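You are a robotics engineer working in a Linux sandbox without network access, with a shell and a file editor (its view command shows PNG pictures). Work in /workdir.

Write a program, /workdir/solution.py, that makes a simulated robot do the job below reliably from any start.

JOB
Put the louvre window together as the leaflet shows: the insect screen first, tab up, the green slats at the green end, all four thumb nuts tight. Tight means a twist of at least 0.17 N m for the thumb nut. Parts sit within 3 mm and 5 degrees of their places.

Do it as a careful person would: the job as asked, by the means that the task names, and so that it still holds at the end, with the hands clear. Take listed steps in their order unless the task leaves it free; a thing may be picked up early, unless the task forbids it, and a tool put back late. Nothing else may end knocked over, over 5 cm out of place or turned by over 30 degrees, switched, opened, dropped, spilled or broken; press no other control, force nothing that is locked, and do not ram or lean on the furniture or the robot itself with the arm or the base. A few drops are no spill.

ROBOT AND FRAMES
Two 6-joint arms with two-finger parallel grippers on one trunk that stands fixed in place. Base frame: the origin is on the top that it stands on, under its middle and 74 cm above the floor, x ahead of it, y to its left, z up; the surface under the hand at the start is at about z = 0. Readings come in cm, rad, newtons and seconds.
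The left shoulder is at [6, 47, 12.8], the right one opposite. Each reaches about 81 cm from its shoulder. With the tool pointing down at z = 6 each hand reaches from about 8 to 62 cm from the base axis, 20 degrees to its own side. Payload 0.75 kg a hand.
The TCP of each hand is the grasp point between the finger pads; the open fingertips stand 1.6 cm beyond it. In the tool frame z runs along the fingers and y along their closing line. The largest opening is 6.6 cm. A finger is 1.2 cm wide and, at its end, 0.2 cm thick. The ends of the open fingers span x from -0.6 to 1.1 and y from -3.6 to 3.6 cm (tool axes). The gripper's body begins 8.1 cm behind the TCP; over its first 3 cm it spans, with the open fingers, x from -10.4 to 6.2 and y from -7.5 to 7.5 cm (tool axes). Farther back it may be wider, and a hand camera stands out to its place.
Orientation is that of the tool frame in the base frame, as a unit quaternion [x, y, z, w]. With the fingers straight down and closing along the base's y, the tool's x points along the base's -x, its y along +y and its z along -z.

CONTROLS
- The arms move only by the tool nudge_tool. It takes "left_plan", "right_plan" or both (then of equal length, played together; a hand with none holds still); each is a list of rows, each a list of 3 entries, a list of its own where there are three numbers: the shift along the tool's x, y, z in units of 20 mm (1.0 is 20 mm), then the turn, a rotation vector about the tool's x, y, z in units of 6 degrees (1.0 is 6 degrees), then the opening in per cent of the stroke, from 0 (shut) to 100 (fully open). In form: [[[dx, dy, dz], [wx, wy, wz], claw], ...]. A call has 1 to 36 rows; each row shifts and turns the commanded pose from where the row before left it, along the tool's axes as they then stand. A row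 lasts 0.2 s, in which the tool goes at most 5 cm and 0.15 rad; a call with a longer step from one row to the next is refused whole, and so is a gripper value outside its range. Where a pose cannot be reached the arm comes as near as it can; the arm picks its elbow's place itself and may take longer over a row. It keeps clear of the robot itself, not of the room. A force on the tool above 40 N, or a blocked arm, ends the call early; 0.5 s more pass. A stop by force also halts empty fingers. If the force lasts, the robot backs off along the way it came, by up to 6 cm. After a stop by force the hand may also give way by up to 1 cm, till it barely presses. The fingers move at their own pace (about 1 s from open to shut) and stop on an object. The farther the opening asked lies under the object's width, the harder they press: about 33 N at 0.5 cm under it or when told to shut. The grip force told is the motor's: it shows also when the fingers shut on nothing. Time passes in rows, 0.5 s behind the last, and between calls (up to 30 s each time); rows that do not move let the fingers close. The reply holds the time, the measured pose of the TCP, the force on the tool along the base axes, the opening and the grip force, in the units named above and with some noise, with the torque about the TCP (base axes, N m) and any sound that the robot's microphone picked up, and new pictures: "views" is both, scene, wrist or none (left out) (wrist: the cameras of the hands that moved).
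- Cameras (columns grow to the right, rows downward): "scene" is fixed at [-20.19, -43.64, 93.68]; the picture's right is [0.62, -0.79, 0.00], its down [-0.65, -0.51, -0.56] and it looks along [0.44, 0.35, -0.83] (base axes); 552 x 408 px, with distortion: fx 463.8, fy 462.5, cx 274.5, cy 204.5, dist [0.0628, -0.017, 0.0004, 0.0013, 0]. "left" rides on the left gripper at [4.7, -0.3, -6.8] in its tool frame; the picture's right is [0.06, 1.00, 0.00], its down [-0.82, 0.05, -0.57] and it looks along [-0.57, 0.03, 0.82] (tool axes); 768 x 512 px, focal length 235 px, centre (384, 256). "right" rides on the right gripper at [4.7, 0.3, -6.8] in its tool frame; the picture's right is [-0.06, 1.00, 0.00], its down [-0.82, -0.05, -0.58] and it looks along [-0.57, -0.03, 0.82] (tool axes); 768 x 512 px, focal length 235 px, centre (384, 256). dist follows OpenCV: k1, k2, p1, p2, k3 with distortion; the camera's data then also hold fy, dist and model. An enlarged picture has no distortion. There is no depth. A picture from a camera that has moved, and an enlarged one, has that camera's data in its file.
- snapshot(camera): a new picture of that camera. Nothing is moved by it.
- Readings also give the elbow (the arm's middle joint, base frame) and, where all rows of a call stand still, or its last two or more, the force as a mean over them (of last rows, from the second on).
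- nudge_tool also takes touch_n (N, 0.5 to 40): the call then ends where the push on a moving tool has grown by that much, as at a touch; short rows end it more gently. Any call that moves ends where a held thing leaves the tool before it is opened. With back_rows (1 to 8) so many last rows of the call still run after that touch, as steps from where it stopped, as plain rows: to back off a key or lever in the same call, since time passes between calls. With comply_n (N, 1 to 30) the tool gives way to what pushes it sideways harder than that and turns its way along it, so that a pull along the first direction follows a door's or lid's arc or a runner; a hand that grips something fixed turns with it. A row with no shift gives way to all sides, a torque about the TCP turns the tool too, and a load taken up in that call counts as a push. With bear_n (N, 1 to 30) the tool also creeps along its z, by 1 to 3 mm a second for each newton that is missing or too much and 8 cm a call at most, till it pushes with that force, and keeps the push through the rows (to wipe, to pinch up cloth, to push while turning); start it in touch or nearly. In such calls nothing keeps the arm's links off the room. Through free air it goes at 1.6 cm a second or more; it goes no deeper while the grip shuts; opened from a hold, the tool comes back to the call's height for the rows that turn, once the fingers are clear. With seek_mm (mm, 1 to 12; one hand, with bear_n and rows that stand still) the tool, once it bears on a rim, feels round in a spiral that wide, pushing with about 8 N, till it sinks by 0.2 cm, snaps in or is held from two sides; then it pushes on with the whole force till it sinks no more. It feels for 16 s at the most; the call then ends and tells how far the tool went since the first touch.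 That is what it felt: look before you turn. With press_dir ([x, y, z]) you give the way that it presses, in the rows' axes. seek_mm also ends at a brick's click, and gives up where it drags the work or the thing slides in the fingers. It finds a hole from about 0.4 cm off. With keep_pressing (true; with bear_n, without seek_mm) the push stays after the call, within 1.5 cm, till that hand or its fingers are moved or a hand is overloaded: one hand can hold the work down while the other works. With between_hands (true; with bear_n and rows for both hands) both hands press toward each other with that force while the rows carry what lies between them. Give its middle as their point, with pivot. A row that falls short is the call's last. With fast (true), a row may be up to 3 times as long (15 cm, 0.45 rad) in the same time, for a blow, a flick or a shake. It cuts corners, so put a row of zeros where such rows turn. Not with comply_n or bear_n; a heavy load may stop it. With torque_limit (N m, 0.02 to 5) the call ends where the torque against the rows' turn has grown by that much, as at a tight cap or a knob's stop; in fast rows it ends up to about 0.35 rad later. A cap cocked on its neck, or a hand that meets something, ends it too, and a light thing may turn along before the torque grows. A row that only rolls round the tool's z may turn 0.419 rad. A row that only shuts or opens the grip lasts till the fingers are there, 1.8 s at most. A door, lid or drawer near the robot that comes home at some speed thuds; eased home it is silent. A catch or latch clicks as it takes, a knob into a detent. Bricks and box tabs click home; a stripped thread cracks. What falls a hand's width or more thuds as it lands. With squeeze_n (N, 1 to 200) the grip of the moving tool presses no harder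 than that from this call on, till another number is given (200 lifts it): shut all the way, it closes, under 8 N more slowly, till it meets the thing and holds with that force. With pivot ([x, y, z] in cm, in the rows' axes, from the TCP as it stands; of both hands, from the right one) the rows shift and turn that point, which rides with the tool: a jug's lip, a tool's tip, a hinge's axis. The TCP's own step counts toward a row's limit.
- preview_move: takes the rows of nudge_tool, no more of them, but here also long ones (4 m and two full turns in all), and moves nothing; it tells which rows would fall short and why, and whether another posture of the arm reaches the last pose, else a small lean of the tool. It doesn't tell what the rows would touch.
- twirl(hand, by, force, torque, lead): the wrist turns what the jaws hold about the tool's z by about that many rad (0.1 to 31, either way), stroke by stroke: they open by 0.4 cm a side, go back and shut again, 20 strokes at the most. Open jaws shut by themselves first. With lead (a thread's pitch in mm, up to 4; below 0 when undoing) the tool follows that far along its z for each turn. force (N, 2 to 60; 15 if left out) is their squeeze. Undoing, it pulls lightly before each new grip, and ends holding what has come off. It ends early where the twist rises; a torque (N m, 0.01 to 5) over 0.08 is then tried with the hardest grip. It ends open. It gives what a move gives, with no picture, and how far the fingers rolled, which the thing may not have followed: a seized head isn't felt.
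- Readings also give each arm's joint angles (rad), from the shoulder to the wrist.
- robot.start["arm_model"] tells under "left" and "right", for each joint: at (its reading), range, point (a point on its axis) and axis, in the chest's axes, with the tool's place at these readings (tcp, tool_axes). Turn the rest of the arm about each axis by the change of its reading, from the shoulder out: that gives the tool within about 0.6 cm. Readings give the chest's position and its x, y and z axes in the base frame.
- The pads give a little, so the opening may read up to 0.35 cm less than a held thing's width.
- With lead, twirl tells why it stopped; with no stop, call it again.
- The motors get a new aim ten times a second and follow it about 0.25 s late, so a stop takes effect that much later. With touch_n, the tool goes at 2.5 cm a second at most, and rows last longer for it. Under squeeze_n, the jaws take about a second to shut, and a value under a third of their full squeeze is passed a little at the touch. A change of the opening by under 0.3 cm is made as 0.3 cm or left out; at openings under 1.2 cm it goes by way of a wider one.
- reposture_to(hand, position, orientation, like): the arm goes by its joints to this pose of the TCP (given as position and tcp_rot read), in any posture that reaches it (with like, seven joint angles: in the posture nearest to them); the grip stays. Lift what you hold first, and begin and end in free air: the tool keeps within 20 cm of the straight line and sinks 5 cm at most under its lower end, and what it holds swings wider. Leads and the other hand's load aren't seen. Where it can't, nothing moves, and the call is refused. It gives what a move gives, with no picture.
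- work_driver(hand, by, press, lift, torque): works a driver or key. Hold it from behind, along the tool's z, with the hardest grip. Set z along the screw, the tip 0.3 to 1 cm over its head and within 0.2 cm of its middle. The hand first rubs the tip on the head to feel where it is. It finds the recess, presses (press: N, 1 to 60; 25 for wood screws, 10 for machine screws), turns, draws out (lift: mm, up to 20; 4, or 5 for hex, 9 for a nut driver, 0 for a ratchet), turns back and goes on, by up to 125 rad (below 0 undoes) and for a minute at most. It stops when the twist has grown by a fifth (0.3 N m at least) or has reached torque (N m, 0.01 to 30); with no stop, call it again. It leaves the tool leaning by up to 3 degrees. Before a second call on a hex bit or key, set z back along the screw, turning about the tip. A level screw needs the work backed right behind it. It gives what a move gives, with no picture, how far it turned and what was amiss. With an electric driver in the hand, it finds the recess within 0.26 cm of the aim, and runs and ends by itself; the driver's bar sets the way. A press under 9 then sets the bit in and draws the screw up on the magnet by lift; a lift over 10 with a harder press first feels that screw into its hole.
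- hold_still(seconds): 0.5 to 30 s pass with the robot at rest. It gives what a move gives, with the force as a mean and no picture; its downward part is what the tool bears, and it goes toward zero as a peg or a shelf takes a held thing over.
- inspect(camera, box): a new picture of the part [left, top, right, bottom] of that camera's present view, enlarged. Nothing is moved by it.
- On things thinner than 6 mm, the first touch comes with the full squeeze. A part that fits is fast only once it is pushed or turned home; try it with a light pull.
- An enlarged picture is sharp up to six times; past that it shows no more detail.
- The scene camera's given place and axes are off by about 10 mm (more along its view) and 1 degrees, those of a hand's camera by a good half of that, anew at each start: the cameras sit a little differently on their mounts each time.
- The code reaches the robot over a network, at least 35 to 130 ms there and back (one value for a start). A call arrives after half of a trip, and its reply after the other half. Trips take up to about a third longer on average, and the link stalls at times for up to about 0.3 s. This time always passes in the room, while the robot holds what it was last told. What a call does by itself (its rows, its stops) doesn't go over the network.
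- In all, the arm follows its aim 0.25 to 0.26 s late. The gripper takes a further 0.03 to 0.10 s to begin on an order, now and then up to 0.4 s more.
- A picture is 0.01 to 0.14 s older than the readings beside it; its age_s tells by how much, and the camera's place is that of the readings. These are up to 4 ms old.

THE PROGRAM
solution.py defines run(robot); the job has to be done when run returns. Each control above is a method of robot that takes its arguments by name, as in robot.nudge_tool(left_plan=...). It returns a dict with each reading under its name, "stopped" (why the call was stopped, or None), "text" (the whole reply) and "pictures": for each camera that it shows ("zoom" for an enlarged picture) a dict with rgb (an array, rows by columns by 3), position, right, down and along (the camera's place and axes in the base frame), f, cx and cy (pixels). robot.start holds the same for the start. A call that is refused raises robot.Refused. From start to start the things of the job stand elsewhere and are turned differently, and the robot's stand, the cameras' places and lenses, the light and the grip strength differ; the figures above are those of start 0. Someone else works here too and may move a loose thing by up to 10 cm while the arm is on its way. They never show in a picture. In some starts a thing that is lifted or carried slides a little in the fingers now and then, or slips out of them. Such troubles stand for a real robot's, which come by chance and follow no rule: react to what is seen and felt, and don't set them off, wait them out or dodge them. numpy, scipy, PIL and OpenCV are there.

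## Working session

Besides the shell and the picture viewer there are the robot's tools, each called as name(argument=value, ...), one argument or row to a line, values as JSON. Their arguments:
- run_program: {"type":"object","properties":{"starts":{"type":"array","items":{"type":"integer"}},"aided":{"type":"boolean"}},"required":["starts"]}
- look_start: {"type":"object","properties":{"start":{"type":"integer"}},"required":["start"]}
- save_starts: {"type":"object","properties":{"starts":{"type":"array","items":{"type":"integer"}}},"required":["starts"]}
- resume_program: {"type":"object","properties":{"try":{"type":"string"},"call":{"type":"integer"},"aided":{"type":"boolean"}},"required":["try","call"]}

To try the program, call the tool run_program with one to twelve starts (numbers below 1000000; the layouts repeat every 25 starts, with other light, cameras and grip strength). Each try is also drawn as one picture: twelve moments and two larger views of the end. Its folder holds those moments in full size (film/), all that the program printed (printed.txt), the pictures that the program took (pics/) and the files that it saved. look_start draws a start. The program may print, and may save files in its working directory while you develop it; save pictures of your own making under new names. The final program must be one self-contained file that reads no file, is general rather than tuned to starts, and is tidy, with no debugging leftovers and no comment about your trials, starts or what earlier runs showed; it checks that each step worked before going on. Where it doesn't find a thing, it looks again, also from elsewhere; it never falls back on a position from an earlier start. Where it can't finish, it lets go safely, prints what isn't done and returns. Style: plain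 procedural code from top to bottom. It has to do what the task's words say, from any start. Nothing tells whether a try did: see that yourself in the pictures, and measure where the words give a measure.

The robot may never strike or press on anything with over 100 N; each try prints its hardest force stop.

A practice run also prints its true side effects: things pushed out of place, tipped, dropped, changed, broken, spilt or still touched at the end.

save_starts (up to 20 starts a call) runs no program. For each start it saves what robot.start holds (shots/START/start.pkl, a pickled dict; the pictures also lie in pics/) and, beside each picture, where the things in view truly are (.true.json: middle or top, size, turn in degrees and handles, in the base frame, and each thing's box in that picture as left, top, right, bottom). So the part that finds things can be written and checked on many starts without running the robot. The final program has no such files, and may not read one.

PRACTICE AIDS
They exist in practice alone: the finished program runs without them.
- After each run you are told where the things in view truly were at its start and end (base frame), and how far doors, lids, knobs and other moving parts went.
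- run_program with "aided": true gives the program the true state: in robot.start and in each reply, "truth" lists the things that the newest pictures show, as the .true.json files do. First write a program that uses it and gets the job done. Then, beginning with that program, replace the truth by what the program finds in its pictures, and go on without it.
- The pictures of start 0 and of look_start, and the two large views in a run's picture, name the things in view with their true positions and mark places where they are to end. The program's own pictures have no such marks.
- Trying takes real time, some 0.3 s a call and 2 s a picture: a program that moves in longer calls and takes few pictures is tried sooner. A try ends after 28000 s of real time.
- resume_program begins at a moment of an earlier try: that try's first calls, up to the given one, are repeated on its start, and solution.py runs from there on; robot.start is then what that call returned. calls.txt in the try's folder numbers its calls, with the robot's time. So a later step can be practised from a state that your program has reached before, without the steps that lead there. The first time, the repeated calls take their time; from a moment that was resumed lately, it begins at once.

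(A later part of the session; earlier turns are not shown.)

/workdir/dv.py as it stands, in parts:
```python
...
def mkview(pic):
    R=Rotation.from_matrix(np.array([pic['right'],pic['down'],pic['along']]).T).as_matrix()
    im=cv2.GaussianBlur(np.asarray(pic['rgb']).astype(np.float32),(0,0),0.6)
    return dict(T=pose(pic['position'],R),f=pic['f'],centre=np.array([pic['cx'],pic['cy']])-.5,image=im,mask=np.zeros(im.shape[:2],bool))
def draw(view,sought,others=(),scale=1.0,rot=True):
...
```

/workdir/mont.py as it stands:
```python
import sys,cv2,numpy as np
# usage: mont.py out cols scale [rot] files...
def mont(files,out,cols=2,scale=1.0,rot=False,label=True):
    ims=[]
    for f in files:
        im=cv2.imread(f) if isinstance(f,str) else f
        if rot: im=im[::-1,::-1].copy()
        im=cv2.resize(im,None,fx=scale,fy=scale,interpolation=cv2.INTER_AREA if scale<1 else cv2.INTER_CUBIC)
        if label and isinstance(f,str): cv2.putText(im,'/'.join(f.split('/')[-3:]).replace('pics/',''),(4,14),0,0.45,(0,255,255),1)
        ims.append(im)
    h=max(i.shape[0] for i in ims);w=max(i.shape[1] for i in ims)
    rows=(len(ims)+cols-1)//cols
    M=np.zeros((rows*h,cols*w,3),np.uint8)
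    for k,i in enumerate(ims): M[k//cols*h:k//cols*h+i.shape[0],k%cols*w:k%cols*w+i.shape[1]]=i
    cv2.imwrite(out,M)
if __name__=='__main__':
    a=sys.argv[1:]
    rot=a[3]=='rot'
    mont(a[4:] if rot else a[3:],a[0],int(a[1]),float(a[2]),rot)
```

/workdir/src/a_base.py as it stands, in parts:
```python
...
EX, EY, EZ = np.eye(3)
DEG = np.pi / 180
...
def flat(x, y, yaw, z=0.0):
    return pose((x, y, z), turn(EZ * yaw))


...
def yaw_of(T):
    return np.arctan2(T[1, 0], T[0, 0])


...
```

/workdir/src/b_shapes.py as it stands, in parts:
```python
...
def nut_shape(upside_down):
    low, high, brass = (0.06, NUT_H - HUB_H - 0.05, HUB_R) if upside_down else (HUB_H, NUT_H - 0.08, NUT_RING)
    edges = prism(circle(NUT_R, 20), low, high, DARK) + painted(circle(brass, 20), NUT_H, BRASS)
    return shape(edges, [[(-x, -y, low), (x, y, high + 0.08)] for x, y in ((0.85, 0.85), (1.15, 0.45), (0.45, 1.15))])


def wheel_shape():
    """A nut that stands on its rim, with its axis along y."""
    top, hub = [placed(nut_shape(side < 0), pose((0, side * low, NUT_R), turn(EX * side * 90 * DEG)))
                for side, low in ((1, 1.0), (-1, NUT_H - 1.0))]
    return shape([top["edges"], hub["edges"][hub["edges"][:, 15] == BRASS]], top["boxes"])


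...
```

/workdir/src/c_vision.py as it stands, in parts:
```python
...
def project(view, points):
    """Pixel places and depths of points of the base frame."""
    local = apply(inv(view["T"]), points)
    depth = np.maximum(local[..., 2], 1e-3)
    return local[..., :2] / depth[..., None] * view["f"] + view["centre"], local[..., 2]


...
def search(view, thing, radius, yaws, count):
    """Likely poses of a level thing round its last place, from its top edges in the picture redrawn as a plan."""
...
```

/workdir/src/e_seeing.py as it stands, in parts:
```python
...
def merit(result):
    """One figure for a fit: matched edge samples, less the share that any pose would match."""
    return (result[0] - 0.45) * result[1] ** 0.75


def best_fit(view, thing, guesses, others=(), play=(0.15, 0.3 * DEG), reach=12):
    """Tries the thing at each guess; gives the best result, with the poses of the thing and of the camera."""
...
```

```bash
cd /workdir; cat src/g_steps.py
```

```text
# ---------------------------------------------------------------- the steps of the leaflet

def facing(T, yaw):
    """This pose or its half turn, whichever points more nearly this way."""
    return T if abs(wrap(yaw_of(T) - yaw)) <= np.pi / 2 else T @ flat(0, 0, np.pi)


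def trail(part):
    """The places round which a lost part is looked for: where it was taken, and where it was last held."""
    first, last = part.get("taken from", part["T"])[:3, 3], part["T"][:3, 3]
    return [first, last, (first + last) / 2 + EX * 6, (first + last) / 2 - EX * 6]


def fit_screen(left, right, frame, screen, again):
    screen["place"] = inv(frame["T"]) @ facing(frame["T"], 0) @ pose(EZ * LEDGE_H)
    corners, heading = np.array([(x, y, 0) for x, y in oblong(SCREEN_L, SCREEN_W)]), yaw_of(screen["place"])
    if not right["held"]:
        if again:
            locate(right, screen, [frame], trail(screen), (0, 4, FRAME_H), [frame["T"] @ screen["place"]])
        else:
            find(right, screen, 90 * DEG, [frame])
        screen["T"] = facing(screen["T"], yaw_of(frame["T"] @ screen["place"]))
        if in_place(frame, screen, inv(frame["T"]) @ screen["T"], corners):
            return
        grasp = upright(0, 0, TIPS + 0.85, 90 * DEG)
        lift(right, screen, take(right, screen, grasp, 3.5, 2 * TAB_HALF[0], [frame], 0 if again else 4))
    bring(right, frame, flat(0, 0, heading, STUD_TOP + 1.5))
    watch(left, frame["T"][:3, 3] + EZ * 6, -70 * DEG, 42 * DEG, 35)
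    relate(frame, screen, right, left)
    enter(right, frame, left, flat(0, 0, heading, FRAME_H), EY, corners)
    enter(right, frame, left, flat(0, 0, heading, RAIL_H), EX, corners, guided=True)
    leave(right, frame, left, corners, 3.0)


def survey_rack(left, frame):
    """Finds the board with the slats; gives it with its slats in the order of fitting, the green ones first."""
    slats = [{"kind": "slat", "mix": ANY, "number": number} for number in range(6)]
    rack = {"kind": "rack", "shape": rack_shape(slats), "T": flat(*frame["T"][:2, 3] + (0, 24), -90 * DEG)}
    for yaw in (-45, -20, -65):
        view = find(left, rack, yaw * DEG, [frame])
        tops = [apply(rack["seen"] @ slot(k), np.linspace((-7.5, 0, SLAT[2] - 0.5), (7.5, 0, SLAT[2] - 0.5))) for k in range(6)]
        greens = np.array([tint(view, points) @ (-1, 1, 0) for points in tops])
        order = np.argsort(-greens)
        dev_log("greens", greens) #DEV
        if np.isfinite(greens).all() and greens[order[1]] - greens[order[2]] > 0.12:
            rack["slats"] = [slats[k] for k in [*sorted(order[:2]), *sorted(order[2:])]]
            for k, slat in enumerate(rack["slats"]):
                mix = GREEN if k < 2 else ANY
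                slat.update(mix=mix, shape=slat_shape(mix), place=groove(k))
            return rack
    raise RuntimeError("the green slats cannot be told from the white ones")


def groove(k, out=0.0):
    """The pose in the frame of a slat in the k-th groove from the green end, drawn out by so much."""
    return pose(GROOVE_END - k * GROOVE_PITCH * EX - out * GROOVE_DOWN, np.column_stack([EY, -GROOVE_UP, -GROOVE_DOWN]))


def turn_frame(left, right, frame, rack, again):
    """Slides the frame round till its grooves slope away from the left arm, which can then reach into them."""
    edge = apply(rack["T"], [(x, y, 0) for x, y in oblong(*BOARD_HALF)])[:, 1].min()
    goal = flat(25, min(edge - FRAME_L - 1.8, -4), -90 * DEG)
    side = -np.sign(frame["T"][1, 1] + 0.3 * frame["T"][0, 1])
    grip = take(right, frame, upright(0, side * STUD_Y, FRAME_H - 0.4, np.pi), 5.5, FRAME_W - LINER_IN)
    stages = [right["tool"] @ grip, goal]
    if gap(*stages)[1] > 20 * DEG:
        stages[1:1] = [flat(25, edge - 22, yaw) for yaw in (yaw_of(frame["T"]), yaw_of(goal))]
    follow(right, [T @ inv(grip) for A, B in zip(stages, stages[1:]) for T in straight(A, B, 1.0)], free=False)
    let_go(right, 5.5)
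    back_off(right, 7)
    frame["T"] = goal
    find(right, frame, 55 * DEG)
    dev_log("turned", frame["T"][:2, 3], yaw_of(frame["T"]) / DEG, "goal", goal[:2, 3]) #DEV
    if gap(frame["T"], goal)[0] > 1.5 or gap(frame["T"], goal)[1] > 8 * DEG:
        raise RuntimeError("the frame could not be turned")


def slat_grasp():
    return upright(-2.3, 0, SLAT[2] - 1.4, 0)


def locate_slat(left, frame, rack, slat):
    """Finds a slat that may have fallen: in its slot, leaning on a neighbour, lying down, or where it was let go."""
    home = rack["T"] @ slot(slat["number"])
    guesses = [home] + [home @ pose((0, side * foot, BOARD_H - SLOT_FOOT), turn(-EX * side * lean * DEG))
                        for side in (1, -1) for foot, lean in ((-1.2, 68), (0, 52), (1.2, 33))]
    if gap(slat.setdefault("T", home), frame["T"] @ slat["place"])[0] < 2:
        guesses.append(slat["T"])
    lying = {"kind": "slat", "shape": placed(slat["shape"], LYING)}
    heights = (0, 1, BOARD_H, SLOT_FOOT + SLAT[2], FRAME_H)
    locate(left, lying, [rack, frame], trail(slat), heights, [T @ inv(LYING) for T in guesses])
    slat["T"] = lying["T"] @ LYING
    return lying


def take_leaning_slat(left, slat, neighbour):
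    """Squeezes a slat upright against the neighbour that it leans on, and takes it where it then stands higher."""
    along, foot = (inv(neighbour) @ slat["T"])[:2, 3]

    def tool(across, z):
        return neighbour @ upright(along, np.sign(foot) * across, z - SLOT_FOOT + TIPS, 0)

    widths = np.linspace(min(abs(foot) + 1.5, STROKE), 1.4, 9)
    left["opening"] = widths[0] / STROKE * 100
    travel(left, tool(widths[0] / 2 - 0.7, 8))
    settle(left, tool(widths[0] / 2 - 0.7, BOARD_H), -EZ, np.zeros((1, 3)), (0.3, 0.15, 0.1), 3)
    for width in widths[1:]:
        left["opening"] = width / STROKE * 100
        move(left, tool(width / 2 - 0.7, BOARD_H + 0.05), step=0.2, free=False)
        dev_log("  squeeze", left["width"], (left["tool"] - tool(width / 2 - 0.7, BOARD_H))[:3, 3], DEV["reply"]["left_ft_force"], DEV["reply"]["left_gripper_force"]) #DEV
    dev_draw(look(left), [], [], "sq") #DEV
    move(left, tool(0.1, SLOT_FOOT + SLAT[2] + 0.25), tool(0.35, SLOT_FOOT + SLAT[2] + 0.25), step=0.5)
    if not shut_on(left, 2 * SLAT[1]):
        raise RuntimeError("a leaning slat could not be gripped")
    lift(left, slat, inv(tool(0, left["tool"][2, 3] - TIPS)) @ neighbour @ pose((along, 0, BOARD_H - SLOT_FOOT)))


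def take_lying_slat(left, rack, lying, others):
    """Takes a slat by its long edges. On the board, where its neighbours leave the fingers no room, the fingertips
    first drag it lengthwise till its end is clear."""
    lying["T"], end = facing(lying["T"], bearing(left, lying["T"][:3, 3])), 0.0
    slope, (along, _, height) = lying["T"][2, 1], (inv(facing(rack["T"], yaw_of(lying["T"]))) @ lying["T"])[:3, 3]
    if height > BOARD_H - 0.4 and abs(slope) < 0.1:
        end, left["opening"] = -4.5, 60.0
        pressing, pull = lying["T"] @ upright(0, 0, TIPS + 0.6, 90 * DEG), -lying["T"][:3, 0] * (7 + along)
        travel(left, pressing)
        send(left, still_rows(left, 8), bear_n=3)
        dev_log("  bearing", (inv(pressing) @ left["tool"])[:3, 3], DEV["reply"]["left_ft_force"]) #DEV
        follow(left, straight(left["tool"], shifted(left["tool"], pull), 0.4), free=False, bear_n=3)
        dev_log("  dragged", (inv(pressing) @ left["tool"])[:3, 3], DEV["reply"]["left_ft_force"]) #DEV
        lying["T"] = shifted(lying["T"], pull)
    grasp = upright(end, np.clip(slope, -0.2, 0.2), TIPS + 0.4 + 0.5 * abs(slope), 0)
    return take(left, lying, grasp, STROKE, SLAT[2], others, 0, by_edges=True)


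def change_grip(left, right, slat, shown):
    """The right hand holds the slat by its end and stands it up, while the left one takes it anew by its faces."""
    meeting = flat(28, 12, -90 * DEG, 24) @ pose(R=turn(-EY * 30 * DEG))
    travel(left, meeting @ shown @ inv(left["grip"]))
    hand_over(left, right, upright(SLAT[0] - 0.6, 0, SLAT[2] / 2, np.pi, 90 * DEG), 2 * SLAT[1])
    move(right, meeting @ pose(-EZ * SLAT[2] / 2) @ inv(right["grip"]))
    hand_over(right, left, slat_grasp(), 2 * SLAT[1])
    park(right)


def recover_slat(left, right, rack, slat, lying, standing, others):
    """Gets a slat into the left hand, whether it stands, leans on one of those that stand, or lies."""
    top = apply(slat["T"], EZ * SLAT[2])
    props = [T for T in (rack["T"] @ slot(other["number"]) for other in standing) if abs(apply(inv(T), top)[1]) < 1.2]
    if props and top[2] > BOARD_H + 1.2 and slat["T"][2, 3] < BOARD_H + 1:
        take_leaning_slat(left, slat, props[0])
        change_grip(left, right, slat, pose(-EZ * SLAT[2] / 2))
    elif slat["T"][2, 2] > np.cos(40 * DEG):
        lift(left, slat, take(left, slat, slat_grasp(), 2.4, 2 * SLAT[1], others, 0))
    else:
        lift(left, slat, take_lying_slat(left, rack, lying, others) @ LYING)
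        change_grip(left, right, slat, LYING)


def fit_slat(left, right, frame, rack, k, again):
    slat, ends = rack["slats"][k], np.array([(e * SLAT[0], 0, 0) for e in (1, -1)])
    if again and not left["held"]:
        rack["shape"] = rack_shape(rack["slats"][k + 1:])
        find(left, rack, -60 * DEG, [frame])
        lying = locate_slat(left, frame, rack, slat)
        if in_place(frame, slat, inv(frame["T"]) @ slat["T"], ends + EZ * SLAT[2]):
            return
        recover_slat(left, right, rack, slat, lying, rack["slats"][k + 1:], [rack, frame])
    elif not left["held"]:
        rack["shape"], stand = rack_shape(rack["slats"][k:]), slot(slat["number"])
        lift(left, slat, take(left, rack, stand @ slat_grasp(), 2.4, 2 * SLAT[1], [frame]) @ stand)
    bring(left, frame, groove(k, 9))
    watch(right, apply(frame["T"], groove(k, 8.6)[:3, 3] + EZ * 2), 110 * DEG, (50 if k < 5 else 38) * DEG, 24)
    relate(frame, slat, left, right)
    mouth = (FRAME_H - GROOVE_END[2]) / np.sin(GROOVE_SLOPE)
    enter(left, frame, right, groove(k, mouth), EX, ends, bias=(0, 0.12, 0))
    leave(left, frame, right, ends + EZ * SLAT[2], 1.5)


def fit_strip(left, right, frame, strip, side, again):
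    strip["place"], flush = [flat(0, side * STUD_Y, np.pi, z) for z in (FRAME_H, STUD_TOP)]
    holes = np.array([(e * STUD_X, 0, 0) for e in (1, -1)])
    if not right["held"]:
        if again:
            locate(right, strip, [frame], trail(strip), (0, STRIP_REST, 4, FRAME_H + 0.5))
        else:
            find(right, strip, 45 * DEG, [frame])
        if in_place(frame, strip, facing(inv(frame["T"]) @ strip["T"], np.pi), holes):
            return
        strip["T"] = facing(strip["T"], 30 * DEG)
        grasp = upright(-2.2, 0, TIPS + (0.05 if strip["T"][2, 3] > 0.9 else 0.3), 0)
        lift(right, strip, take(right, strip, grasp, 4.0, 2 * STRIP[1], (), 0 if again else 4))
    bring(right, frame, flush @ pose(EZ * 2))
    watch(left, apply(frame["T"], (-2, side * STUD_Y, STUD_TOP)), (-50 if side > 0 else -115) * DEG, 42 * DEG, 28)
    relate(frame, strip, right, left)
    enter(right, frame, left, flush, EX, holes, aside=(-0.1, 0.1, 0))
    leave(right, frame, left, holes, 4.0)
    park(left)


def by_distance(arms, point):
    return sorted(arms, key=lambda arm: np.linalg.norm(point - arm["shoulder"]))


def overlook(arms, centre, dip, distance):
    """A view of this place from the hand that is nearer to it; the other one makes room."""
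    arm, idle = by_distance(arms, centre)
    park(idle)
    watch(arm, centre, bearing(arm, centre), dip, distance)
    return look(arm)[0]


def nuts_in_sight(view, centre, others):
    """The loose nuts round a place, on the table, the board or a cover strip; the nearest comes first."""
    found, nuts = [], []
    for z in (0, BOARD_H, FRAME_H + STRIP[2]):
        for over in (False, True):
            model = {"kind": "nut", "shape": nut_shape(over), "T": flat(*centre[:2], 0, z), "upside down": over}
            found += [(share - 0.08 * over, dict(model, T=T)) for T, _, share in sightings(view, model, others, 20)
                      if z == 0 or inside(T[:3, 3] - EZ * 0.3, others)]
    for share, nut in sorted(found, key=lambda item: -item[0]):
        dev_log("  nut", share, nut["T"][:3, 3], "OVER" if nut["upside down"] else "") #DEV
        if all(gap(nut["T"], other["T"])[0] > 2 for other in nuts):
            nuts.append(nut)
    return sorted(nuts, key=lambda nut: np.linalg.norm(nut["T"][:3, 3] - centre))


def wheel_in_sight(view, centre, others, radius):
    """The pose of a nut that stands on its rim round this place, or None."""
    for z in (0, BOARD_H):
        blobs = search(view, {"kind": "nut", "shape": nut_shape(False), "T": flat(*centre[:2], 0, z)}, radius, [0], 4)
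        guesses = [T @ flat(0, 0, yaw) for T in blobs for yaw in np.arange(0, 360, 30) * DEG
                   if inside(T[:3, 3] + EZ * (0.3 - z), others) == (z > 0)]
        (share, count), T, _ = best_fit(view, {"kind": "wheel", "shape": wheel_shape(), "T": None}, guesses, others)
        dev_log("  wheel", share, count, T if T is None else (T[:3, 3], yaw_of(T) / DEG)) #DEV
        if share > 0.62 and count > 30:
            return T
    return None


def topple_wheel(arms, view, centre, others):
    """Pushes a nut over that stands on its rim round this place, if there is one; gives where."""
    T = wheel_in_sight(view, centre, others, 20)
    if T is not None:
        T = wheel_in_sight(overlook(arms, T[:3, 3], 52 * DEG, 22), T[:3, 3], others, 3)
    if T is None:
        return []
    arm = by_distance(arms, T[:3, 3])[0]
    around, arm["opening"] = facing(T, bearing(arm, T[:3, 3])) @ upright(0, 0, TIPS + 1.8, 0), 60.0
    dev_log("NOTE topple", T[:3, 3]) #DEV
    travel(arm, around)
    move(arm, shifted(around, T[:3, 1] * 3), step=0.4)
    return [T[:3, 3]]


def find_nuts(arms, frame, rack, places):
    """Looks at these places, round the board and round the frame till it sees a loose nut; gives it and its
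    neighbours."""
    around = [rack["T"][:3, 3] + (x, y, 0) for x, y in ((3, 15), (20, 8), (-16, 8), (-8, 17), (13, 17), (-22, -2), (20, -3))]
    around += [frame["T"][:3, 3] + (x, y, 0) for x, y in ((-14, 0), (0, -19), (16, -6))]
    views, others = [], [frame, rack]
    for centre in np.maximum([*places, *around], (8, -60, 0)) * (1, 1, 0):
        views.append((overlook(arms, centre, 72 * DEG, 32), centre))
        for place in [nut["T"][:3, 3] for nut in nuts_in_sight(*views[-1], others)]:
            nuts = nuts_in_sight(overlook(arms, place, 52 * DEG, 22), place, others)
            if nuts and np.linalg.norm(nuts[0]["T"][:3, 3] - place) < 3:
                return nuts
    any(topple_wheel(arms, view, centre, others) for view, centre in views)
    raise RuntimeError("a thumb nut was not found")


def nut_yaw(arm, frame, rack, nuts):
    """The way to turn the hand over the first nut so that the fingers have the most room."""
    def beside(thing, half, points):
        outside = np.maximum(np.abs(apply(inv(thing["T"]), points)[:, :2]) - half, 0)
        return np.linalg.norm(outside, axis=1).min() if T[2, 3] < 1 else 9

    def room(yaw):
        tips = apply(T @ flat(0, 0, yaw), [(0, 2.3, 0), (0, -2.3, 0)])
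        hand = apply(T @ flat(0, 0, yaw), [(0, 4.5, 0), (0, -4.5, 0), (-6, 0, 0)])
        near = [np.linalg.norm(tips - other["T"][:3, 3], axis=1).min() - NUT_R for other in nuts[1:]]
        return min(beside(rack, BOARD_HALF, tips), beside(frame, (FRAME_L, FRAME_W), hand), *near, 2.5) - 0.3 * abs(yaw - ahead)

    T = nuts[0]["T"]
    ahead = bearing(arm, T[:3, 3])
    return max(ahead + np.arange(-90, 91, 15) * DEG, key=room)


def nut_grasp(yaw, lean=0.0, height=0.95):
    return upright(0, 0, height, yaw, lean) @ pose(-EZ)


def turn_nut_over(arm, nut, stand):
    """Rolls a nut that lies upside down between the open fingers onto its rim, and then onto its hub."""
    for middle, grip_height, next_middle in ((0.6, 0.9, NUT_R), (NUT_R, NUT_R, 0.98)):
        grasp, rest = stand @ nut_grasp(0, -37 * DEG, grip_height), stand @ pose(EZ * next_middle, turn(-EY * 85 * DEG))
        move(arm, shifted(arm["tool"], EZ), shifted(grasp, EZ))
        settle(arm, grasp, -EZ, EZ[None], (0.15, 0.2, 0.15), 4)
        if not shut_on(arm, 2 * NUT_R):
            raise RuntimeError("a thumb nut could not be turned over")
        hold(arm, nut, inv(arm["tool"]) @ stand @ pose(EZ * middle))
        move(arm, shifted(arm["tool"], EZ * 1.2), shifted(rest @ inv(arm["grip"]), EZ * 1.2))
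        set_down(arm, rest, 4.4)


def fetch_nut(arms, frame, rack, nut):
    """Takes a loose nut from straight above. One that lies upside down, or so near the arm's foot that the hand
    has to lean, is first stood in the open: on the board, or where the screen lay."""
    places = trail(nut)[:2] if "T" in nut else []
    for _ in range(4):
        nuts = find_nuts(arms, frame, rack, places)
        nut.update(nuts[0])
        arm = by_distance(arms, nut["T"][:3, 3])[0]
        cramped = max(16.8 - np.linalg.norm((nut["T"][:3, 3] - arm["shoulder"])[:2]), 0)
        yaw = bearing(arm, nut["T"][:3, 3]) if cramped else nut_yaw(arm, frame, rack, nuts)
        lean = -np.arcsin((cramped + 1) / WRIST) if cramped else 0.0
        lift(arm, nut, take(arm, nut, nut_grasp(yaw, lean), 4.0, 2 * NUT_R, [frame, rack]))
        if not cramped and not nut["upside down"]:
            return
        dev_log("NOTE to the board", nut["taken from"][:2, 3], lean / DEG, nut["upside down"]) #DEV
        stand = flat(*rack["T"][:2, 3], 0, BOARD_H) if arm["side"] > 0 else flat(*frame["T"][:2, 3] + (8, -22), 0)
        travel(arm, shifted(stand @ flat(0, 0, -yaw) @ inv(arm["grip"]), EZ * 2))
        set_down(arm, stand @ flat(0, 0, -yaw), 4.4)
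        if nut["upside down"]:
            turn_nut_over(arm, nut, stand)
        back_off(arm, 5)
        places = [stand[:3, 3]]
    raise RuntimeError("no thumb nut could be taken upright")


def nut_place(arm, frame, stud, z):
    """The pose in the frame of the held nut over a point, with the hand's camera looking along the frame."""
    turned = flat(0, 0, 0 if arm["side"] > 0 else np.pi) @ upright(0, 0, 0, 0) @ arm["grip"]
    return flat(*stud, yaw_of(turned), z)


def pass_nut(left, right, frame, nut):
    """The left hand sets its nut down on a cover strip, where the right hand takes it."""
    nut["place"] = nut_place(left, frame, (-4, -STUD_Y), FRAME_H + STRIP[2])
    bring(left, frame, nut["place"] @ pose(EZ * 3))
    watch_nut(right, frame, nut)
    relate(frame, nut, left, right)
    set_down(left, frame["seen"] @ nut["place"], 4.0)
    back_off(left, 4)
    park(left)
    nut["T"] = flat(*(frame["T"] @ nut["place"])[:2, 3], 0, FRAME_H + STRIP[2])
    lift(right, nut, take(right, nut, nut_grasp(90 * DEG), 4.0, 2 * NUT_R, [frame], 3))


def watch_nut(watcher, frame, nut):
    target = apply(frame["T"], nut["place"][:3, 3])
    watch(watcher, target, np.arctan2(target[1] - 48 * watcher["side"], target[0] - 27), 28 * DEG, 27)


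def start_nut(arm, frame, watcher, flush):
    """Presses the held nut lightly onto the pointed tip of its stud."""
    nut = arm["held"]
    for change in ((0, 0), (0, 0), (0.1, 0), (-0.1, 0), (0, 0.1), (0, -0.1)):
        aim = flush @ pose((*change, 0))
        settle(arm, tool_for(arm, frame, aim @ pose(EZ * 0.4)), -EZ, arm["grip"][None, :3, 3], (0.07, 0.07, 0.3), 6)
        move(arm, tool_for(arm, frame, aim @ pose(-EZ * 0.4)), step=0.3, free=False)
        offset = (inv(flush) @ relate(frame, nut, arm, watcher))[:3, 3]
        dev_log("started", offset, DEV["reply"][arm["name"] + "_ft_force"]) #DEV
        if np.hypot(*offset[:2]) < 0.22 and offset[2] < -0.09:
            return
        move(arm, shifted(arm["tool"], EZ * 1.5), step=0.5, free=False)
        relate(frame, nut, arm, watcher)
    raise RuntimeError("a nut does not go onto its stud")


def regrip_nut(arm, base, angle):
    """Opens, rolls back to this angle and grips the nut again, whose base is at that height. An odd number of
    quarter turns between two grips keeps the hand centred on it."""
    centre = np.append(arm["tool"][:2, 3], base + TIPS + 0.4)
    let_go(arm, 4.8)
    roll(arm, angle)
    if np.abs(arm["tool"][:3, 3] - centre).max() > 0.25:
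        settle(arm, pose(centre, arm["tool"][:3, :3]), -0.5 * EZ, np.zeros((1, 3)), (0.15, 0.15, 0.2), 4)
    return shut_on(arm, 2 * NUT_R)


def tighten(arm, frame, base):
    """Screws the nut down stroke by stroke from this height; gives the twist that it takes in the end."""
    sense, torque = np.sign(arm["axis"][5] @ arm["home"][:3, 2]), arm["name"] + "_torque"
    seat, arm["held"] = frame["seen"][2, 3] + FRAME_H + STRIP[2], None
    for stroke in range(14):
        start = arm["q"][5]
        reply = roll(arm, 2.3 * sense, 0.2, torque_limit=0.14)
        base = max(base - abs(arm["q"][5] - start) * PITCH, seat)
        dev_log("stroke", arm["tool"][:3, 3], arm["q"][5], arm["width"], reply[arm["name"] + "_ft_force"], reply[torque]) #DEV
        if reply["stopped"] or reply[torque][2] > TIGHT:
            break
        if not regrip_nut(arm, base, -2.3 * sense):
            return 0.0
        if stroke < 1:
            move(arm, shifted(arm["tool"], -EZ * 0.15), free=False)
    twists = []
    for _ in range(4):
        for _ in range(2):
            twists.append(roll(arm, arm["aim"][5] + 0.2 * sense, 0.1)[torque][2])
            dev_log("twist", twists, arm["tool"][:3, 3], arm["q"][5], arm["width"]) #DEV
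            if twists[-1] > 2 * TIGHT:
                return twists[-1]
        if not regrip_nut(arm, base, arm["q"][5] - np.copysign(np.pi / 2, arm["q"][5])):
            break
    return max(twists)


def fit_nut(left, right, frame, rack, nut, stud, again):
    if not left["held"] and not right["held"]:
        fetch_nut((left, right), frame, rack, nut)
    arm, watcher = by_distance((left, right), apply(frame["T"], (*stud, 0)))
    if right["held"]:
        arm, watcher = right, left
    elif arm is right:
        pass_nut(left, right, frame, nut)
    nut["place"], flush = [nut_place(arm, frame, stud, z) for z in (FRAME_H + STRIP[2], STUD_TOP)]
    bring(arm, frame, flush @ pose(EZ * 3))
    watch_nut(watcher, frame, nut)
    relate(frame, nut, arm, watcher)
    start_nut(arm, frame, watcher, flush)
    base = frame["seen"][2, 3] + STUD_TOP - 0.2
    for _ in range(3):
        twist_reached = tighten(arm, frame, base)
        let_go(arm, 4.0)
        nut["T"] = flat(*arm["tool"][:2, 3], 0, frame["seen"][2, 3] + FRAME_H + STRIP[2])
        frame["seen"] = shifted(frame["seen"], (nut["T"] - frame["seen"] @ nut["place"])[:3, 3])
        back_off(arm, 3)
        place = relate(frame, nut, arm, watcher)
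        dev_log("nut done", twist_reached, (place - nut["place"])[:3, 3]) #DEV
        if twist_reached > 1.3 * TIGHT and gap(place, nut["place"])[0] < 0.3:
            build_in(frame, nut)
            frame["T"] = flat(*frame["seen"][:2, 3], yaw_of(frame["seen"]))
            return park(right)
        base = nut["T"][2, 3]
        move(arm, pose(nut["T"][:3, 3] + EZ * (TIPS + 0.4), arm["tool"][:3, :3]), step=0.5)
        if not regrip_nut(arm, base, 0.0):
            break
    raise RuntimeError("a thumb nut is not tight")
```

```bash
cd /workdir; cat devkit.py x15.py x14.py xdrop.py; cat ed.py rp.py; ls runs
```

```text
import pickle,time,os,json,sys
np.set_printoptions(precision=2,suppress=True,linewidth=250)
DEV=dict(n=0,time=0,calls=0,truth=None,pics=0)
def _fmt(x):
    if isinstance(x,(float,np.floating)): return f'{x:.2f}'
    if isinstance(x,np.ndarray): return '['+' '.join(_fmt(v) for v in x)+']'
    if isinstance(x,(list,tuple)): return '('+' '.join(_fmt(v) for v in x)+')'
    return str(x)
def dev_log(*a):
    with open('log.txt','a') as f: f.write(f"{DEV['calls']:4d} {DEV['time']:6.1f} "+' '.join(_fmt(x) for x in a)+'\n')
def dev_reply(arm,reply):
    DEV['time']=reply.get('time',0);DEV['calls']+=1;DEV['reply']=reply
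    if reply.get('truth'): DEV['truth']=reply['truth']
    with open('replies.txt','a') as f: f.write(f"--- {DEV['calls']} {arm['name']} "+' | '.join(l for l in reply['text'].split('\n') if not l.startswith((arm['other']['name']+'_',arm['other']['name']+' joints','chest')))+'\n')
def dev_draw(views,sought,others=(),tag=''):
    os.makedirs('o',exist_ok=True);ims=[]
    for view in views:
        im=(255*(view['image'].clip(0,255)/255)**0.75).astype(np.uint8)[:,:,::-1].copy()
        im[view['mask']]=im[view['mask']]//4*3+np.array([30,0,0],np.uint8)
        for t in sought:
            P,px,n,m=visible_edges(view,t,list(sought)+list(others))
            if not len(P): continue
            o,s=edge_candidates(view,px,n,m,3);mt=(s*np.exp(-.5*(o/0.8)**2)).max(1)
            for p,k in zip(px,mt): cv2.circle(im,tuple((p*16).astype(int)),12,(0,255,0) if k>.4 else (0,0,255),-1,cv2.LINE_AA,4)
        ims.append(im[::-1,::-1])
    DEV['n']+=1
    name=f"o/{DEV['calls']:04d}_{DEV['n']%10}{tag}"
    cv2.imwrite(name+'.jpg',np.hstack(ims),[1,92])
    slim=lambda ts:[{k:v for k,v in t.items() if k in('kind','T','place','mix')} for t in ts]
    pickle.dump(([dict(v,image=cv2.imencode('.png',v['image'].round().clip(0,255).astype(np.uint8))[1],mask=np.packbits(v['mask']),size=v['mask'].shape) for v in views],slim(sought),slim(others),DEV['truth']),open(name+'.pkl','wb'))
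def dev_save(name,cell):
    arms=cell['arms'];robot=arms[0]['robot']
    for a in arms: a['robot']=None
    pickle.dump((cell,DEV['calls']),open(f'state_{name}.pkl','wb'))
    for a in arms: a['robot']=robot
    dev_log('SAVED',name)
def dev_load(path,robot):
    cell,DEV['calls']=pickle.load(open(path,'rb'))
    for a in cell['arms']: a['robot']=robot
    return cell
def dev_truth(*names):
    for t in DEV['truth'] or []:
        if any(n in t['name'] for n in names): dev_log('   TRUE',t['name'],t['centre'],t['yaw'],t['tilt'],t['foot_top_z'])

def dev_summary():
    L=open('log.txt').read().split('\n')
    n=lambda w:sum(w in l for l in L)
    print('twists',[l.split()[4] for l in L if 'nut done' in l],'entered',n('entered'),'gripped',n('gripped'),'started',n('started'),'|',' ; '.join(l[:100] for l in L if ('STOP' in l and 'torque grew' not in l) or 'FAILED' in l or 'NOTE' in l))

def dev_slat_truth(near,name='slat'):
    ts=[t for t in DEV['truth'] if t['name'].endswith(name)]
    t=min(ts,key=lambda t:np.hypot(*(np.array(t['centre'][:2])-near[:2]))-10*(t['tilt']>8))
    return t['centre'],t['yaw'],t['tilt'],t['foot_top_z']
def run(robot):
    cell=dev_load('/workdir/runs/049_start4/state_nut3.pkl',robot)
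    (left,right),frame,rack=cell['arms'],cell['frame'],cell['rack']
    DEV['calls']=800
    for a in (left,right): take_reading(a,robot.start);resync(a)
    try: persist(fit_nut, left, right, frame, rack, {}, (-STUD_X,-STUD_Y))
    except RuntimeError as e: dev_log('FAILED',e); give_up(cell['arms'])
    dev_summary()
SEED=1;FAR=0.35;KINDS=dict(screen=1,strip=1,nut=0.6)
_lift=lift
DROPPED=set();RNG=[]
def lift(arm,part,grip):
    _lift(arm,part,grip)
    if not RNG: RNG.append(np.random.default_rng(SEED+int(abs(part['T'][0,3])*1000)))
    rng=RNG[0]
    if id(part) in DROPPED or part['kind'] not in KINDS: return
    DROPPED.add(id(part));DEV.setdefault('keep',[]).append(part)
    if rng.uniform()>KINDS[part['kind']]: return
    h=rng.uniform(2,9);side=rng.normal(size=3)*(0.12,0.12,0)*(1+h/4)
    T=in_reach(arm,shifted(arm['tool'],EZ*h+side))@pose(R=turn(rng.normal(size=3)*1.5*DEG))
    if rng.uniform()<FAR:
        T=in_reach(arm,shifted(T,EZ*(15-T[2,3])));move(arm,T)
        T=in_reach(arm,shifted(T,unit((np.array([25,-6,15])-T[:3,3]))*rng.uniform(2,14)))
    move(arm,T)
    arm['held']=None;w=arm['width']
    set_grip(arm,w+1.2);set_grip(arm,0)
    part['T']=arm['tool']@arm['grip']
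    look(arm)
    ts=[t for t in DEV['truth'] if part['kind'] in t['name'] and 'board' not in t['name'] and 'rest' not in t['name'] and 'cover nut' not in t['name']]
    t=min(ts,key=lambda t:np.hypot(*(np.array(t['centre'][:2])-T[:2,3]))-10*(t['tilt']>8 and t['centre'][1]>9 and part['kind']=='slat')) if ts else None
    dev_log('NOTE DROP',part['kind'],T[:3,3].round(0),t and (t['centre'],t['yaw'],t['tilt'],t['foot_top_z']))
    raise RuntimeError('dropped')
def dev_summary():
    for l in open('log.txt').read().split('\n'):
        if ('STOP' in l and 'torque grew' not in l) or 'FAILED' in l or ('NOTE' in l and 'retry dropped' not in l and 'located' not in l): print(l[:4]+l[11:120].replace('.00','').replace('NOTE ',''))
_lift=lift
DROPPED=set();RNG=[]
def lift(arm,part,grip):
    _lift(arm,part,grip)
    if not RNG: RNG.append(np.random.default_rng(SEED+int(abs(part['T'][0,3])*1000)))
    rng=RNG[0]
    if id(part) in DROPPED or part['kind'] not in KINDS: return
    DROPPED.add(id(part));DEV.setdefault('keep',[]).append(part)
    if rng.uniform()>KINDS[part['kind']]: return
    h=rng.uniform(2,9);side=rng.normal(size=3)*(0.12,0.12,0)*(1+h/4)
    T=in_reach(arm,shifted(arm['tool'],EZ*h+side))@pose(R=turn(rng.normal(size=3)*1.5*DEG))
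    if rng.uniform()<FAR:
        T=in_reach(arm,shifted(T,EZ*(15-T[2,3])));move(arm,T)
        T=in_reach(arm,shifted(T,unit((np.array([25,-6,15])-T[:3,3]))*rng.uniform(2,14)))
    move(arm,T)
    arm['held']=None;w=arm['width']
    set_grip(arm,w+1.2);set_grip(arm,0)
    part['T']=arm['tool']@arm['grip']
    look(arm)
    ts=[t for t in DEV['truth'] if part['kind'] in t['name'] and 'board' not in t['name'] and 'rest' not in t['name'] and 'cover nut' not in t['name']]
    t=min(ts,key=lambda t:np.hypot(*(np.array(t['centre'][:2])-T[:2,3]))-10*(t['tilt']>8 and t['centre'][1]>9 and part['kind']=='slat')) if ts else None
    dev_log('NOTE DROP',part['kind'],T[:3,3].round(0),t and (t['centre'],t['yaw'],t['tilt'],t['foot_top_z']))
    raise RuntimeError('dropped')
def dev_summary():
    for l in open('log.txt').read().split('\n'):
        if ('STOP' in l and 'torque grew' not in l) or 'FAILED' in l or ('NOTE' in l and 'retry dropped' not in l and 'located' not in l): print(l[:4]+l[11:120].replace('.00','').replace('NOTE ',''))
def sub(p,a,b):
    p='/workdir/src/'+p;s=open(p).read();assert s.count(a)>=1,(p,a);open(p,'w').write(s.replace(a,b))
def cut(p,a,b,new):
    p='/workdir/src/'+p;s=open(p).read();i=s.index(a);j=s.index(b,i) if b else len(s);open(p,'w').write(s[:i]+new+s[j:])
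import sys,re
run,a,b=sys.argv[1],int(sys.argv[2]),int(sys.argv[3])
for l in open(f'/workdir/runs/{run}/replies.txt'):
    m=re.match(r'--- (\d+) (\w+)',l)
    if not m or not a<=int(m[1])<=b: continue
    g=lambda k:(re.search(k+r': ([^|]*)',l) or [0,''])[1].strip()
    ex=[p.strip() for p in l.split('|') if not re.match(r'\s*(---.*time|left_|right_|left joints|right joints)',p)]
    print(m[1],m[2][0],g('time'),g('_position'),'F',g('_ft_force'),'T',g('_torque'),'w',g('_width'),g('angles'),' '.join(ex)[:200])
002_start1
004_start0
005_start0
006_start0
008_start0
009_start0
010_start0
010_start1
011_start1
012_start1
013_start1
014_start0
015_start0
016_start0
017_start0
018_start0
019_start0
020_start0
021_start0
022_start0
023_start0
024_start0
025_start0
026_start0
027_start0
028_start0
029_start0
030_start0
031_start0
032_start1
032_start2
032_start3
032_start4
033_start10
033_start11
033_start12
033_start13
033_start14
033_start5
033_start6
033_start7
033_start8
033_start9
034_start10
034_start11
034_start13
034_start14
034_start2
034_start3
034_start4
034_start5
034_start6
034_start7
034_start8
034_start9
035_start2
035_start5
035_start8
035_start9
036_start8
037_start8
038_start7
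039_start7
040_start8
041_start8
042_start8
043_start8
044_start8
045_start8
046_start8
047_start8
048_start14
048_start2
048_start25
048_start26
048_start29
048_start3
048_start30
048_start33
048_start37
048_start38
048_start6
048_start7
049_start10
049_start11
049_start13
049_start4
049_start5
049_start9
050_start4
```

```bash
cd /workdir; cat dv.py; grep -n "wheel\|NOTE\|FAILED" runs/050_start4/log.txt | head -60; ls runs/050_start4/o | head -50; ls runs/050_start4/pics | head -30
```

```text
import pickle,glob,json,time,os
for _f in ['a_base','b_shapes','c_vision']: exec(open(f'/workdir/src/{_f}.py').read())
from mont import mont
np.set_printoptions(precision=2,suppress=True,linewidth=200)
def rpose(r,h): return pose(r[h+'_position'],Rotation.from_quat(r[h+'_tcp_rot']).as_matrix())
def mkview(pic):
    R=Rotation.from_matrix(np.array([pic['right'],pic['down'],pic['along']]).T).as_matrix()
    im=cv2.GaussianBlur(np.asarray(pic['rgb']).astype(np.float32),(0,0),0.6)
    return dict(T=pose(pic['position'],R),f=pic['f'],centre=np.array([pic['cx'],pic['cy']])-.5,image=im,mask=np.zeros(im.shape[:2],bool))
def draw(view,sought,others=(),scale=1.0,rot=True):
    im=(255*(view['image'].clip(0,255)/255)**0.7).astype(np.uint8)[:,:,::-1].copy()
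    im[view['mask']]=im[view['mask']]//2+np.array([40,0,0],np.uint8)
    im=cv2.resize(im,None,fx=scale,fy=scale,interpolation=cv2.INTER_CUBIC)
    for t in sought:
        P,px,n,m=visible_edges(view,t,list(sought)+list(others))
        if not len(P): continue
        o,s=edge_candidates(view,px,n,m,3);mt=(s*np.exp(-.5*(o/0.8)**2)).max(1)
        for p,k in zip(px,mt):
            cv2.circle(im,tuple((((p+.5)*scale-.5)*16).astype(int)),int(14),(0,255,0) if k>.4 else (0,0,255),-1,cv2.LINE_AA,4)
    return im[::-1,::-1].copy() if rot else im
def calib(s,h):
    tool=rpose(s,h);best=None
    th=dict(T=tool,shape=finger_shape(s[h+'_width']))
    for dz in (-1,0,1):
        v=mkview(s['pictures'][h]);T0=v['T'].copy();v['T']=v['T']@pose((0,0,dz))
        q=fit([v],[th],[freedom([v],v['T'],(.6,.6,.6),0)],reach=50)
        q=fit([v],[th],[freedom([v],v['T'],.2,.6*DEG)],reach=8)
        if best is None or q[0][0]>best[0]: best=(q[0][0],v)
    return inv(T0)@best[1]['T']
def truth(k):
    out={}
    for f in glob.glob(f'/workdir/shots/{k}/pics/*.true.json'):
        d=json.load(open(f)); d=d if isinstance(d,list) else d['things']
        for t in d: out[(t['name'],tuple(t['centre']))]=t
    return list(out.values())
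SH=dict(frame=frame_shape(),screen=screen_shape(),green=slat_shape(GREEN),white=slat_shape(BRIGHT),strip=strip_shape(),nut=nut_shape(False))
def true_things(ts):
    out=[]
    for t in ts:
        c=t['centre'];y=t['yaw']*DEG;n=t['name']
        if n=='louvre frame': out.append(dict(kind='frame',T=flat(c[0],c[1],y+np.pi/2)))
        if n=='insect screen': out.append(dict(kind='screen',T=flat(c[0],c[1],y+np.pi/2,t['foot_top_z'][0])))
        if n.endswith(' slat'): out.append(dict(kind=n.split()[0],T=flat(c[0],c[1],y,c[2]-2.8)))
        if n=='cover strip': out.append(dict(kind='strip',T=flat(c[0],c[1],y+np.pi/2,c[2]-.4)))
        if n=='thumb nut': out.append(dict(kind='nut',T=flat(c[0],c[1],y,t['foot_top_z'][0])))
        if n=='slat board': out.append(dict(kind='board',T=flat(c[0],c[1],y),shape=dict(edges=None,boxes=np.array([[(-9.7,-12.2,0),(9.7,12.2,1.8)]]))))
    for t in out:
        if 'shape' not in t: t['shape']=SH[t['kind']]
    return out

def load_o(path):
    views,sought,others,tr=pickle.load(open(path,'rb'))
    for v in views:
        v['image']=cv2.imdecode(v['image'],1).astype(np.float32);v['mask']=np.unpackbits(v['mask'])[:v['size'][0]*v['size'][1]].reshape(v['size']).astype(bool)
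    for t in sought+others:
        k=t['kind'];t['shape']=SH.get(k) or SH.get(t.get('colour'),None)
    return views,sought,others,tr
1: 834 1595.5   wheel 0.00 0 None
2: 834 1595.5   wheel 0.00 0 None
3: 834 1595.5   wheel 0.00 0 None
4: 834 1595.5   wheel 0.24 30 ([42.60 14.52 1.80] -89.37)
5: 834 1595.5   wheel 0.00 0 None
6: 834 1595.5   wheel 0.00 0 None
7: 834 1595.5   wheel 0.35 31 ([12.05 29.94 0.00] 90.55)
8: 834 1595.5   wheel 0.00 0 None
9: 834 1595.5   wheel 0.00 0 None
10: 834 1595.5   wheel 0.00 0 None
11: 834 1595.5   wheel 0.40 42 ([12.27 29.90 0.00] 118.12)
12: 834 1595.5   wheel 0.00 0 None
13: 834 1595.5   wheel 0.00 0 None
14: 834 1595.5   wheel 0.24 20 ([42.26 13.84 1.80] -89.23)
15: 834 1595.5   wheel 0.00 0 None
16: 834 1595.5   wheel 0.00 0 None
17: 834 1595.5   wheel 0.86 4 ([40.92 -9.99 0.00] 120.00)
18: 834 1595.5   wheel 0.00 0 None
19: 834 1595.5   wheel 0.00 0 None
20: 834 1595.5   wheel 0.00 0 None
21: 834 1595.5 NOTE retry a thumb nut was not found
23: 875 1668.7   wheel 0.00 0 None
24: 875 1668.7   wheel 0.00 0 None
25: 875 1668.7   wheel 0.00 0 None
26: 875 1668.7   wheel 0.22 30 ([42.63 14.51 1.80] -89.10)
27: 875 1668.7   wheel 0.00 0 None
28: 875 1668.7   wheel 0.00 0 None
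29: 875 1668.7   wheel 0.35 40 ([12.08 30.00 0.00] -89.82)
30: 875 1668.7   wheel 0.00 0 None
31: 875 1668.7   wheel 0.00 0 None
32: 875 1668.7   wheel 0.00 0 None
33: 875 1668.7   wheel 0.39 37 ([11.90 30.51 0.00] -61.42)
34: 875 1668.7   wheel 0.00 0 None
35: 875 1668.7   wheel 0.00 0 None
36: 875 1668.7   wheel 0.81 1 ([31.74 -2.04 1.80] -90.01)
37: 875 1668.7   wheel 0.00 0 None
38: 875 1668.7   wheel 0.00 0 None
39: 875 1668.7   wheel 0.85 3 ([13.98 -10.32 0.00] 179.98)
40: 875 1668.7   wheel 0.91 3 ([14.31 -11.82 1.80] -179.93)
41: 875 1668.7   wheel 0.00 0 None
42: 875 1668.7   wheel 0.00 0 None
43: 875 1668.7 NOTE retry a thumb nut was not found
45: 916 1741.5   wheel 0.00 0 None
46: 916 1741.5   wheel 0.00 0 None
47: 916 1741.5   wheel 0.00 0 None
48: 916 1741.5   wheel 0.26 30 ([42.61 14.52 1.80] -89.11)
49: 916 1741.5   wheel 0.00 0 None
50: 916 1741.5   wheel 0.00 0 None
51: 916 1741.5   wheel 0.31 32 ([12.09 30.01 0.00] -119.59)
52: 916 1741.5   wheel 0.00 0 None
53: 916 1741.5   wheel 0.00 0 None
54: 916 1741.5   wheel 0.00 0 None
55: 916 1741.5   wheel 0.38 43 ([12.33 29.93 0.00] 91.86)
56: 916 1741.5   wheel 0.00 0 None
57: 916 1741.5   wheel 0.00 0 None
58: 916 1741.5   wheel 0.75 1 ([31.68 -2.07 1.80] -90.02)
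59: 916 1741.5   wheel 0.00 0 None
60: 916 1741.5   wheel 0.00 0 None
61: 916 1741.5   wheel 0.77 3 ([14.08 -10.49 0.00] 149.96)
62: 916 1741.5   wheel 0.00 0 None
0841_1.jpg
0841_1.pkl
0882_2.jpg
0882_2.pkl
0923_3.jpg
0923_3.pkl
0964_4.jpg
0964_4.pkl
1005_5.jpg
1005_5.pkl
1002_left.json
1002_left.png
1005_left.json
1005_left.png
1008_left.json
1008_left.png
1011_left.json
1011_left.png
1017_right.json
1017_right.png
1020_right.json
1020_right.png
1023_right.json
1023_right.png
1030_right.json
1030_right.png
1035_left.json
1035_left.png
1038_left.json
1038_left.png
1041_left.json
1041_left.png
1044_left.json
1044_left.png
1047_left.json
1047_left.png
1050_left.json
1050_left.png
1053_left.json
1053_left.png
```

```bash
cd /workdir; ls runs/050_start4/pics | grep png | sort -n | head -14; python3 - <<'E'
from dv import *
ims=[]
import glob
fs=sorted(glob.glob('runs/050_start4/pics/8[0-3]*_left.png')+glob.glob('runs/050_start4/pics/08[0-3]*_left.png'))
for f in fs:
    j=json.load(open(f[:-3]+'json'))
    im=cv2.imread(f)
    j['rgb']=im[:,:,::-1]
    if 'cx' not in j: print(j.keys()); break
    v=mkview(j)
    px,d=project(v,np.array([[12.4,30,1.3]]))
    x,y=px[0].astype(int)
    print(f,x,y,d)
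    if 50<x<718 and 50<y<462: ims.append(cv2.resize(im[y-50:y+50,x-50:x+50][::-1,::-1],None,fx=4,fy=4,interpolation=cv2.INTER_CUBIC))
cv2.imwrite('v/a.png',np.hstack(ims))
E
```

```text
862_left.png
868_left.png
871_left.png
874_left.png
877_left.png
880_left.png
883_left.png
886_left.png
891_right.png
894_right.png
897_right.png
904_right.png
909_left.png
912_left.pngTraceback (most recent call last):
  File "<stdin>", line 15, in <module>
    return _nx.concatenate(arrs, 1, dtype=dtype, casting=casting)
           ~~~~~~~~~~~~~~~^^^^^^^^^^^^^^^^^^^^^^^^^^^^^^^^^^^^^^^
ValueError: need at least one array to concatenate
```

```bash
cd /workdir; python3 - <<'E'
from dv import *
ims=[]
import glob
fs=sorted(glob.glob('runs/050_start4/pics/8[6-9]*_left.png'))
for f in fs:
    j=json.load(open(f[:-3]+'json'))
    im=cv2.imread(f)
    j['rgb']=im[:,:,::-1]
    if 'cx' not in j: print(j); break
    v=mkview(j)
    px,d=project(v,np.array([[12.4,30,1.3]]))
    x,y=px[0].astype(int)
    print(f,x,y,d)
    if 50<x<718 and 50<y<462: ims.append(cv2.resize(im[y-50:y+50,x-50:x+50][::-1,::-1],None,fx=4,fy=4,interpolation=cv2.INTER_CUBIC))
cv2.imwrite('v/a.png',np.hstack(ims))
E
```

```text
runs/050_start4/pics/862_left.png 407 171 [13.61]
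runs/050_start4/pics/868_left.png 213 -26 [18.98]
runs/050_start4/pics/871_left.png 19 -771 [8.64]
runs/050_start4/pics/874_left.png 362 187 [28.85]
runs/050_start4/pics/877_left.png 275 169 [27.37]
runs/050_start4/pics/880_left.png 97 -342 [12.52]
runs/050_start4/pics/883_left.png 427 80 [23.43]
runs/050_start4/pics/886_left.png 45 -1046 [7.25]
```

View /workdir/v/a.png

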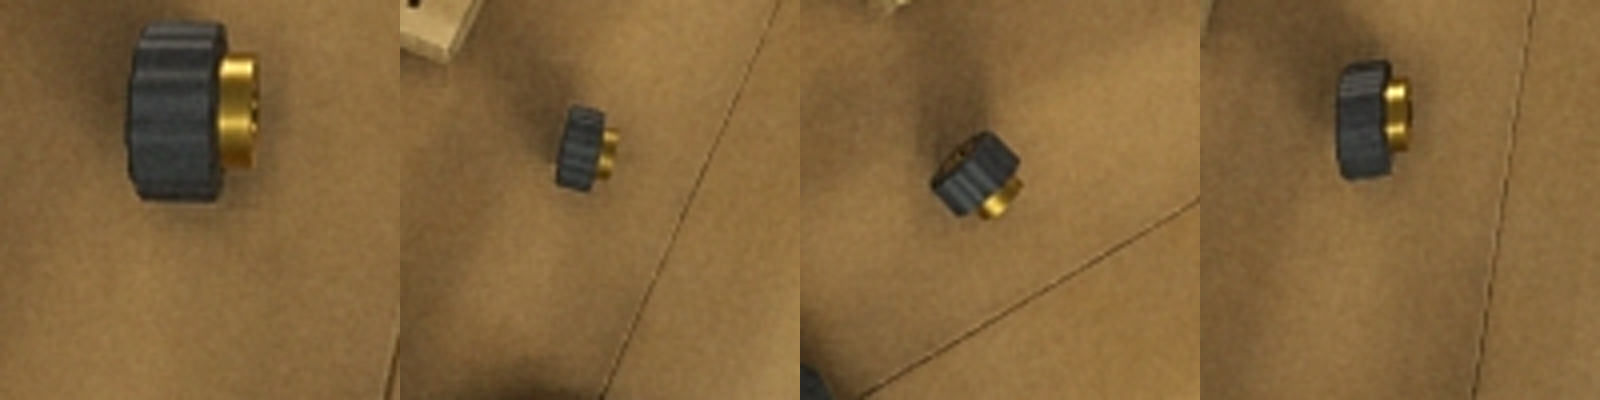

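```bash
cd /workdir; cat > t7.py <<'E'
from dv import *
exec(open('src/e_seeing.py').read())
ims=[]
for n in (862,874,877,883):
    f=f'runs/050_start4/pics/{n}_left.png'
    j=json.load(open(f[:-3]+'json'))
    im=cv2.imread(f)
    j['rgb']=im[:,:,::-1]
    v=mkview(j);v['tool']=v['T']
    px,d=project(v,np.array([[12.4,30,1.3]]))
    x,y=px[0].astype(int)
    blobs = search(v, {"kind": "nut", "shape": nut_shape(False), "T": flat(12,30, 0, 0)}, 8, [0], 4)
    print([b[:2,3] for b in blobs])
    th={"kind": "wheel", "shape": wheel_shape(), "T": None}
    rs=[best_fit(v,th,[blobs[0]@flat(0,0,a*DEG)]) for a in range(0,360,15)]
    print([(round(float(r[0][0]),2),r[0][1]) for r in rs])
    r=max(rs,key=lambda r:merit(r[0]))
    print(r[0],r[1][:3,3],yaw_of(r[1])/DEG)
    px,d=project(dict(v,T=r[2]),r[1][:3,3]+EZ);x,y=px.astype(int)
    o=draw(dict(v,T=r[2]),[dict(th,T=r[1])],scale=5,rot=False)
    ims.append(o[5*y-200:5*y+200,5*x-200:5*x+200][::-1,::-1])
cv2.imwrite('v/a.png',np.hstack(ims))
E
python3 t7.py
```

```text
[array([12.  , 28.75]), array([20., 23.])]
[(0.14, 44), (0.2, 44), (0.2, 44), (0.15, 44), (0.19, 44), (0.11, 44), (0.11, 42), (0.15, 38), (0.13, 20), (0.16, 29), (0.1, 37), (0.19, 39), (0.19, 42), (0.19, 42), (0.25, 42), (0.22, 42), (0.2, 42), (0.31, 39), (0.33, 39), (0.2, 29), (0.13, 20), (0.25, 20), (0.11, 40), (0.11, 43)]
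(np.float64(0.32694063565473014), 39) [12.77 28.82  0.  ] -88.16555908961575
[]Traceback (most recent call last):
  File "/workdir/t7.py", line 15, in <module>
    rs=[best_fit(v,th,[blobs[0]@flat(0,0,a*DEG)]) for a in range(0,360,15)]
                       ~~~~~^^^
IndexError: list index out of range
```

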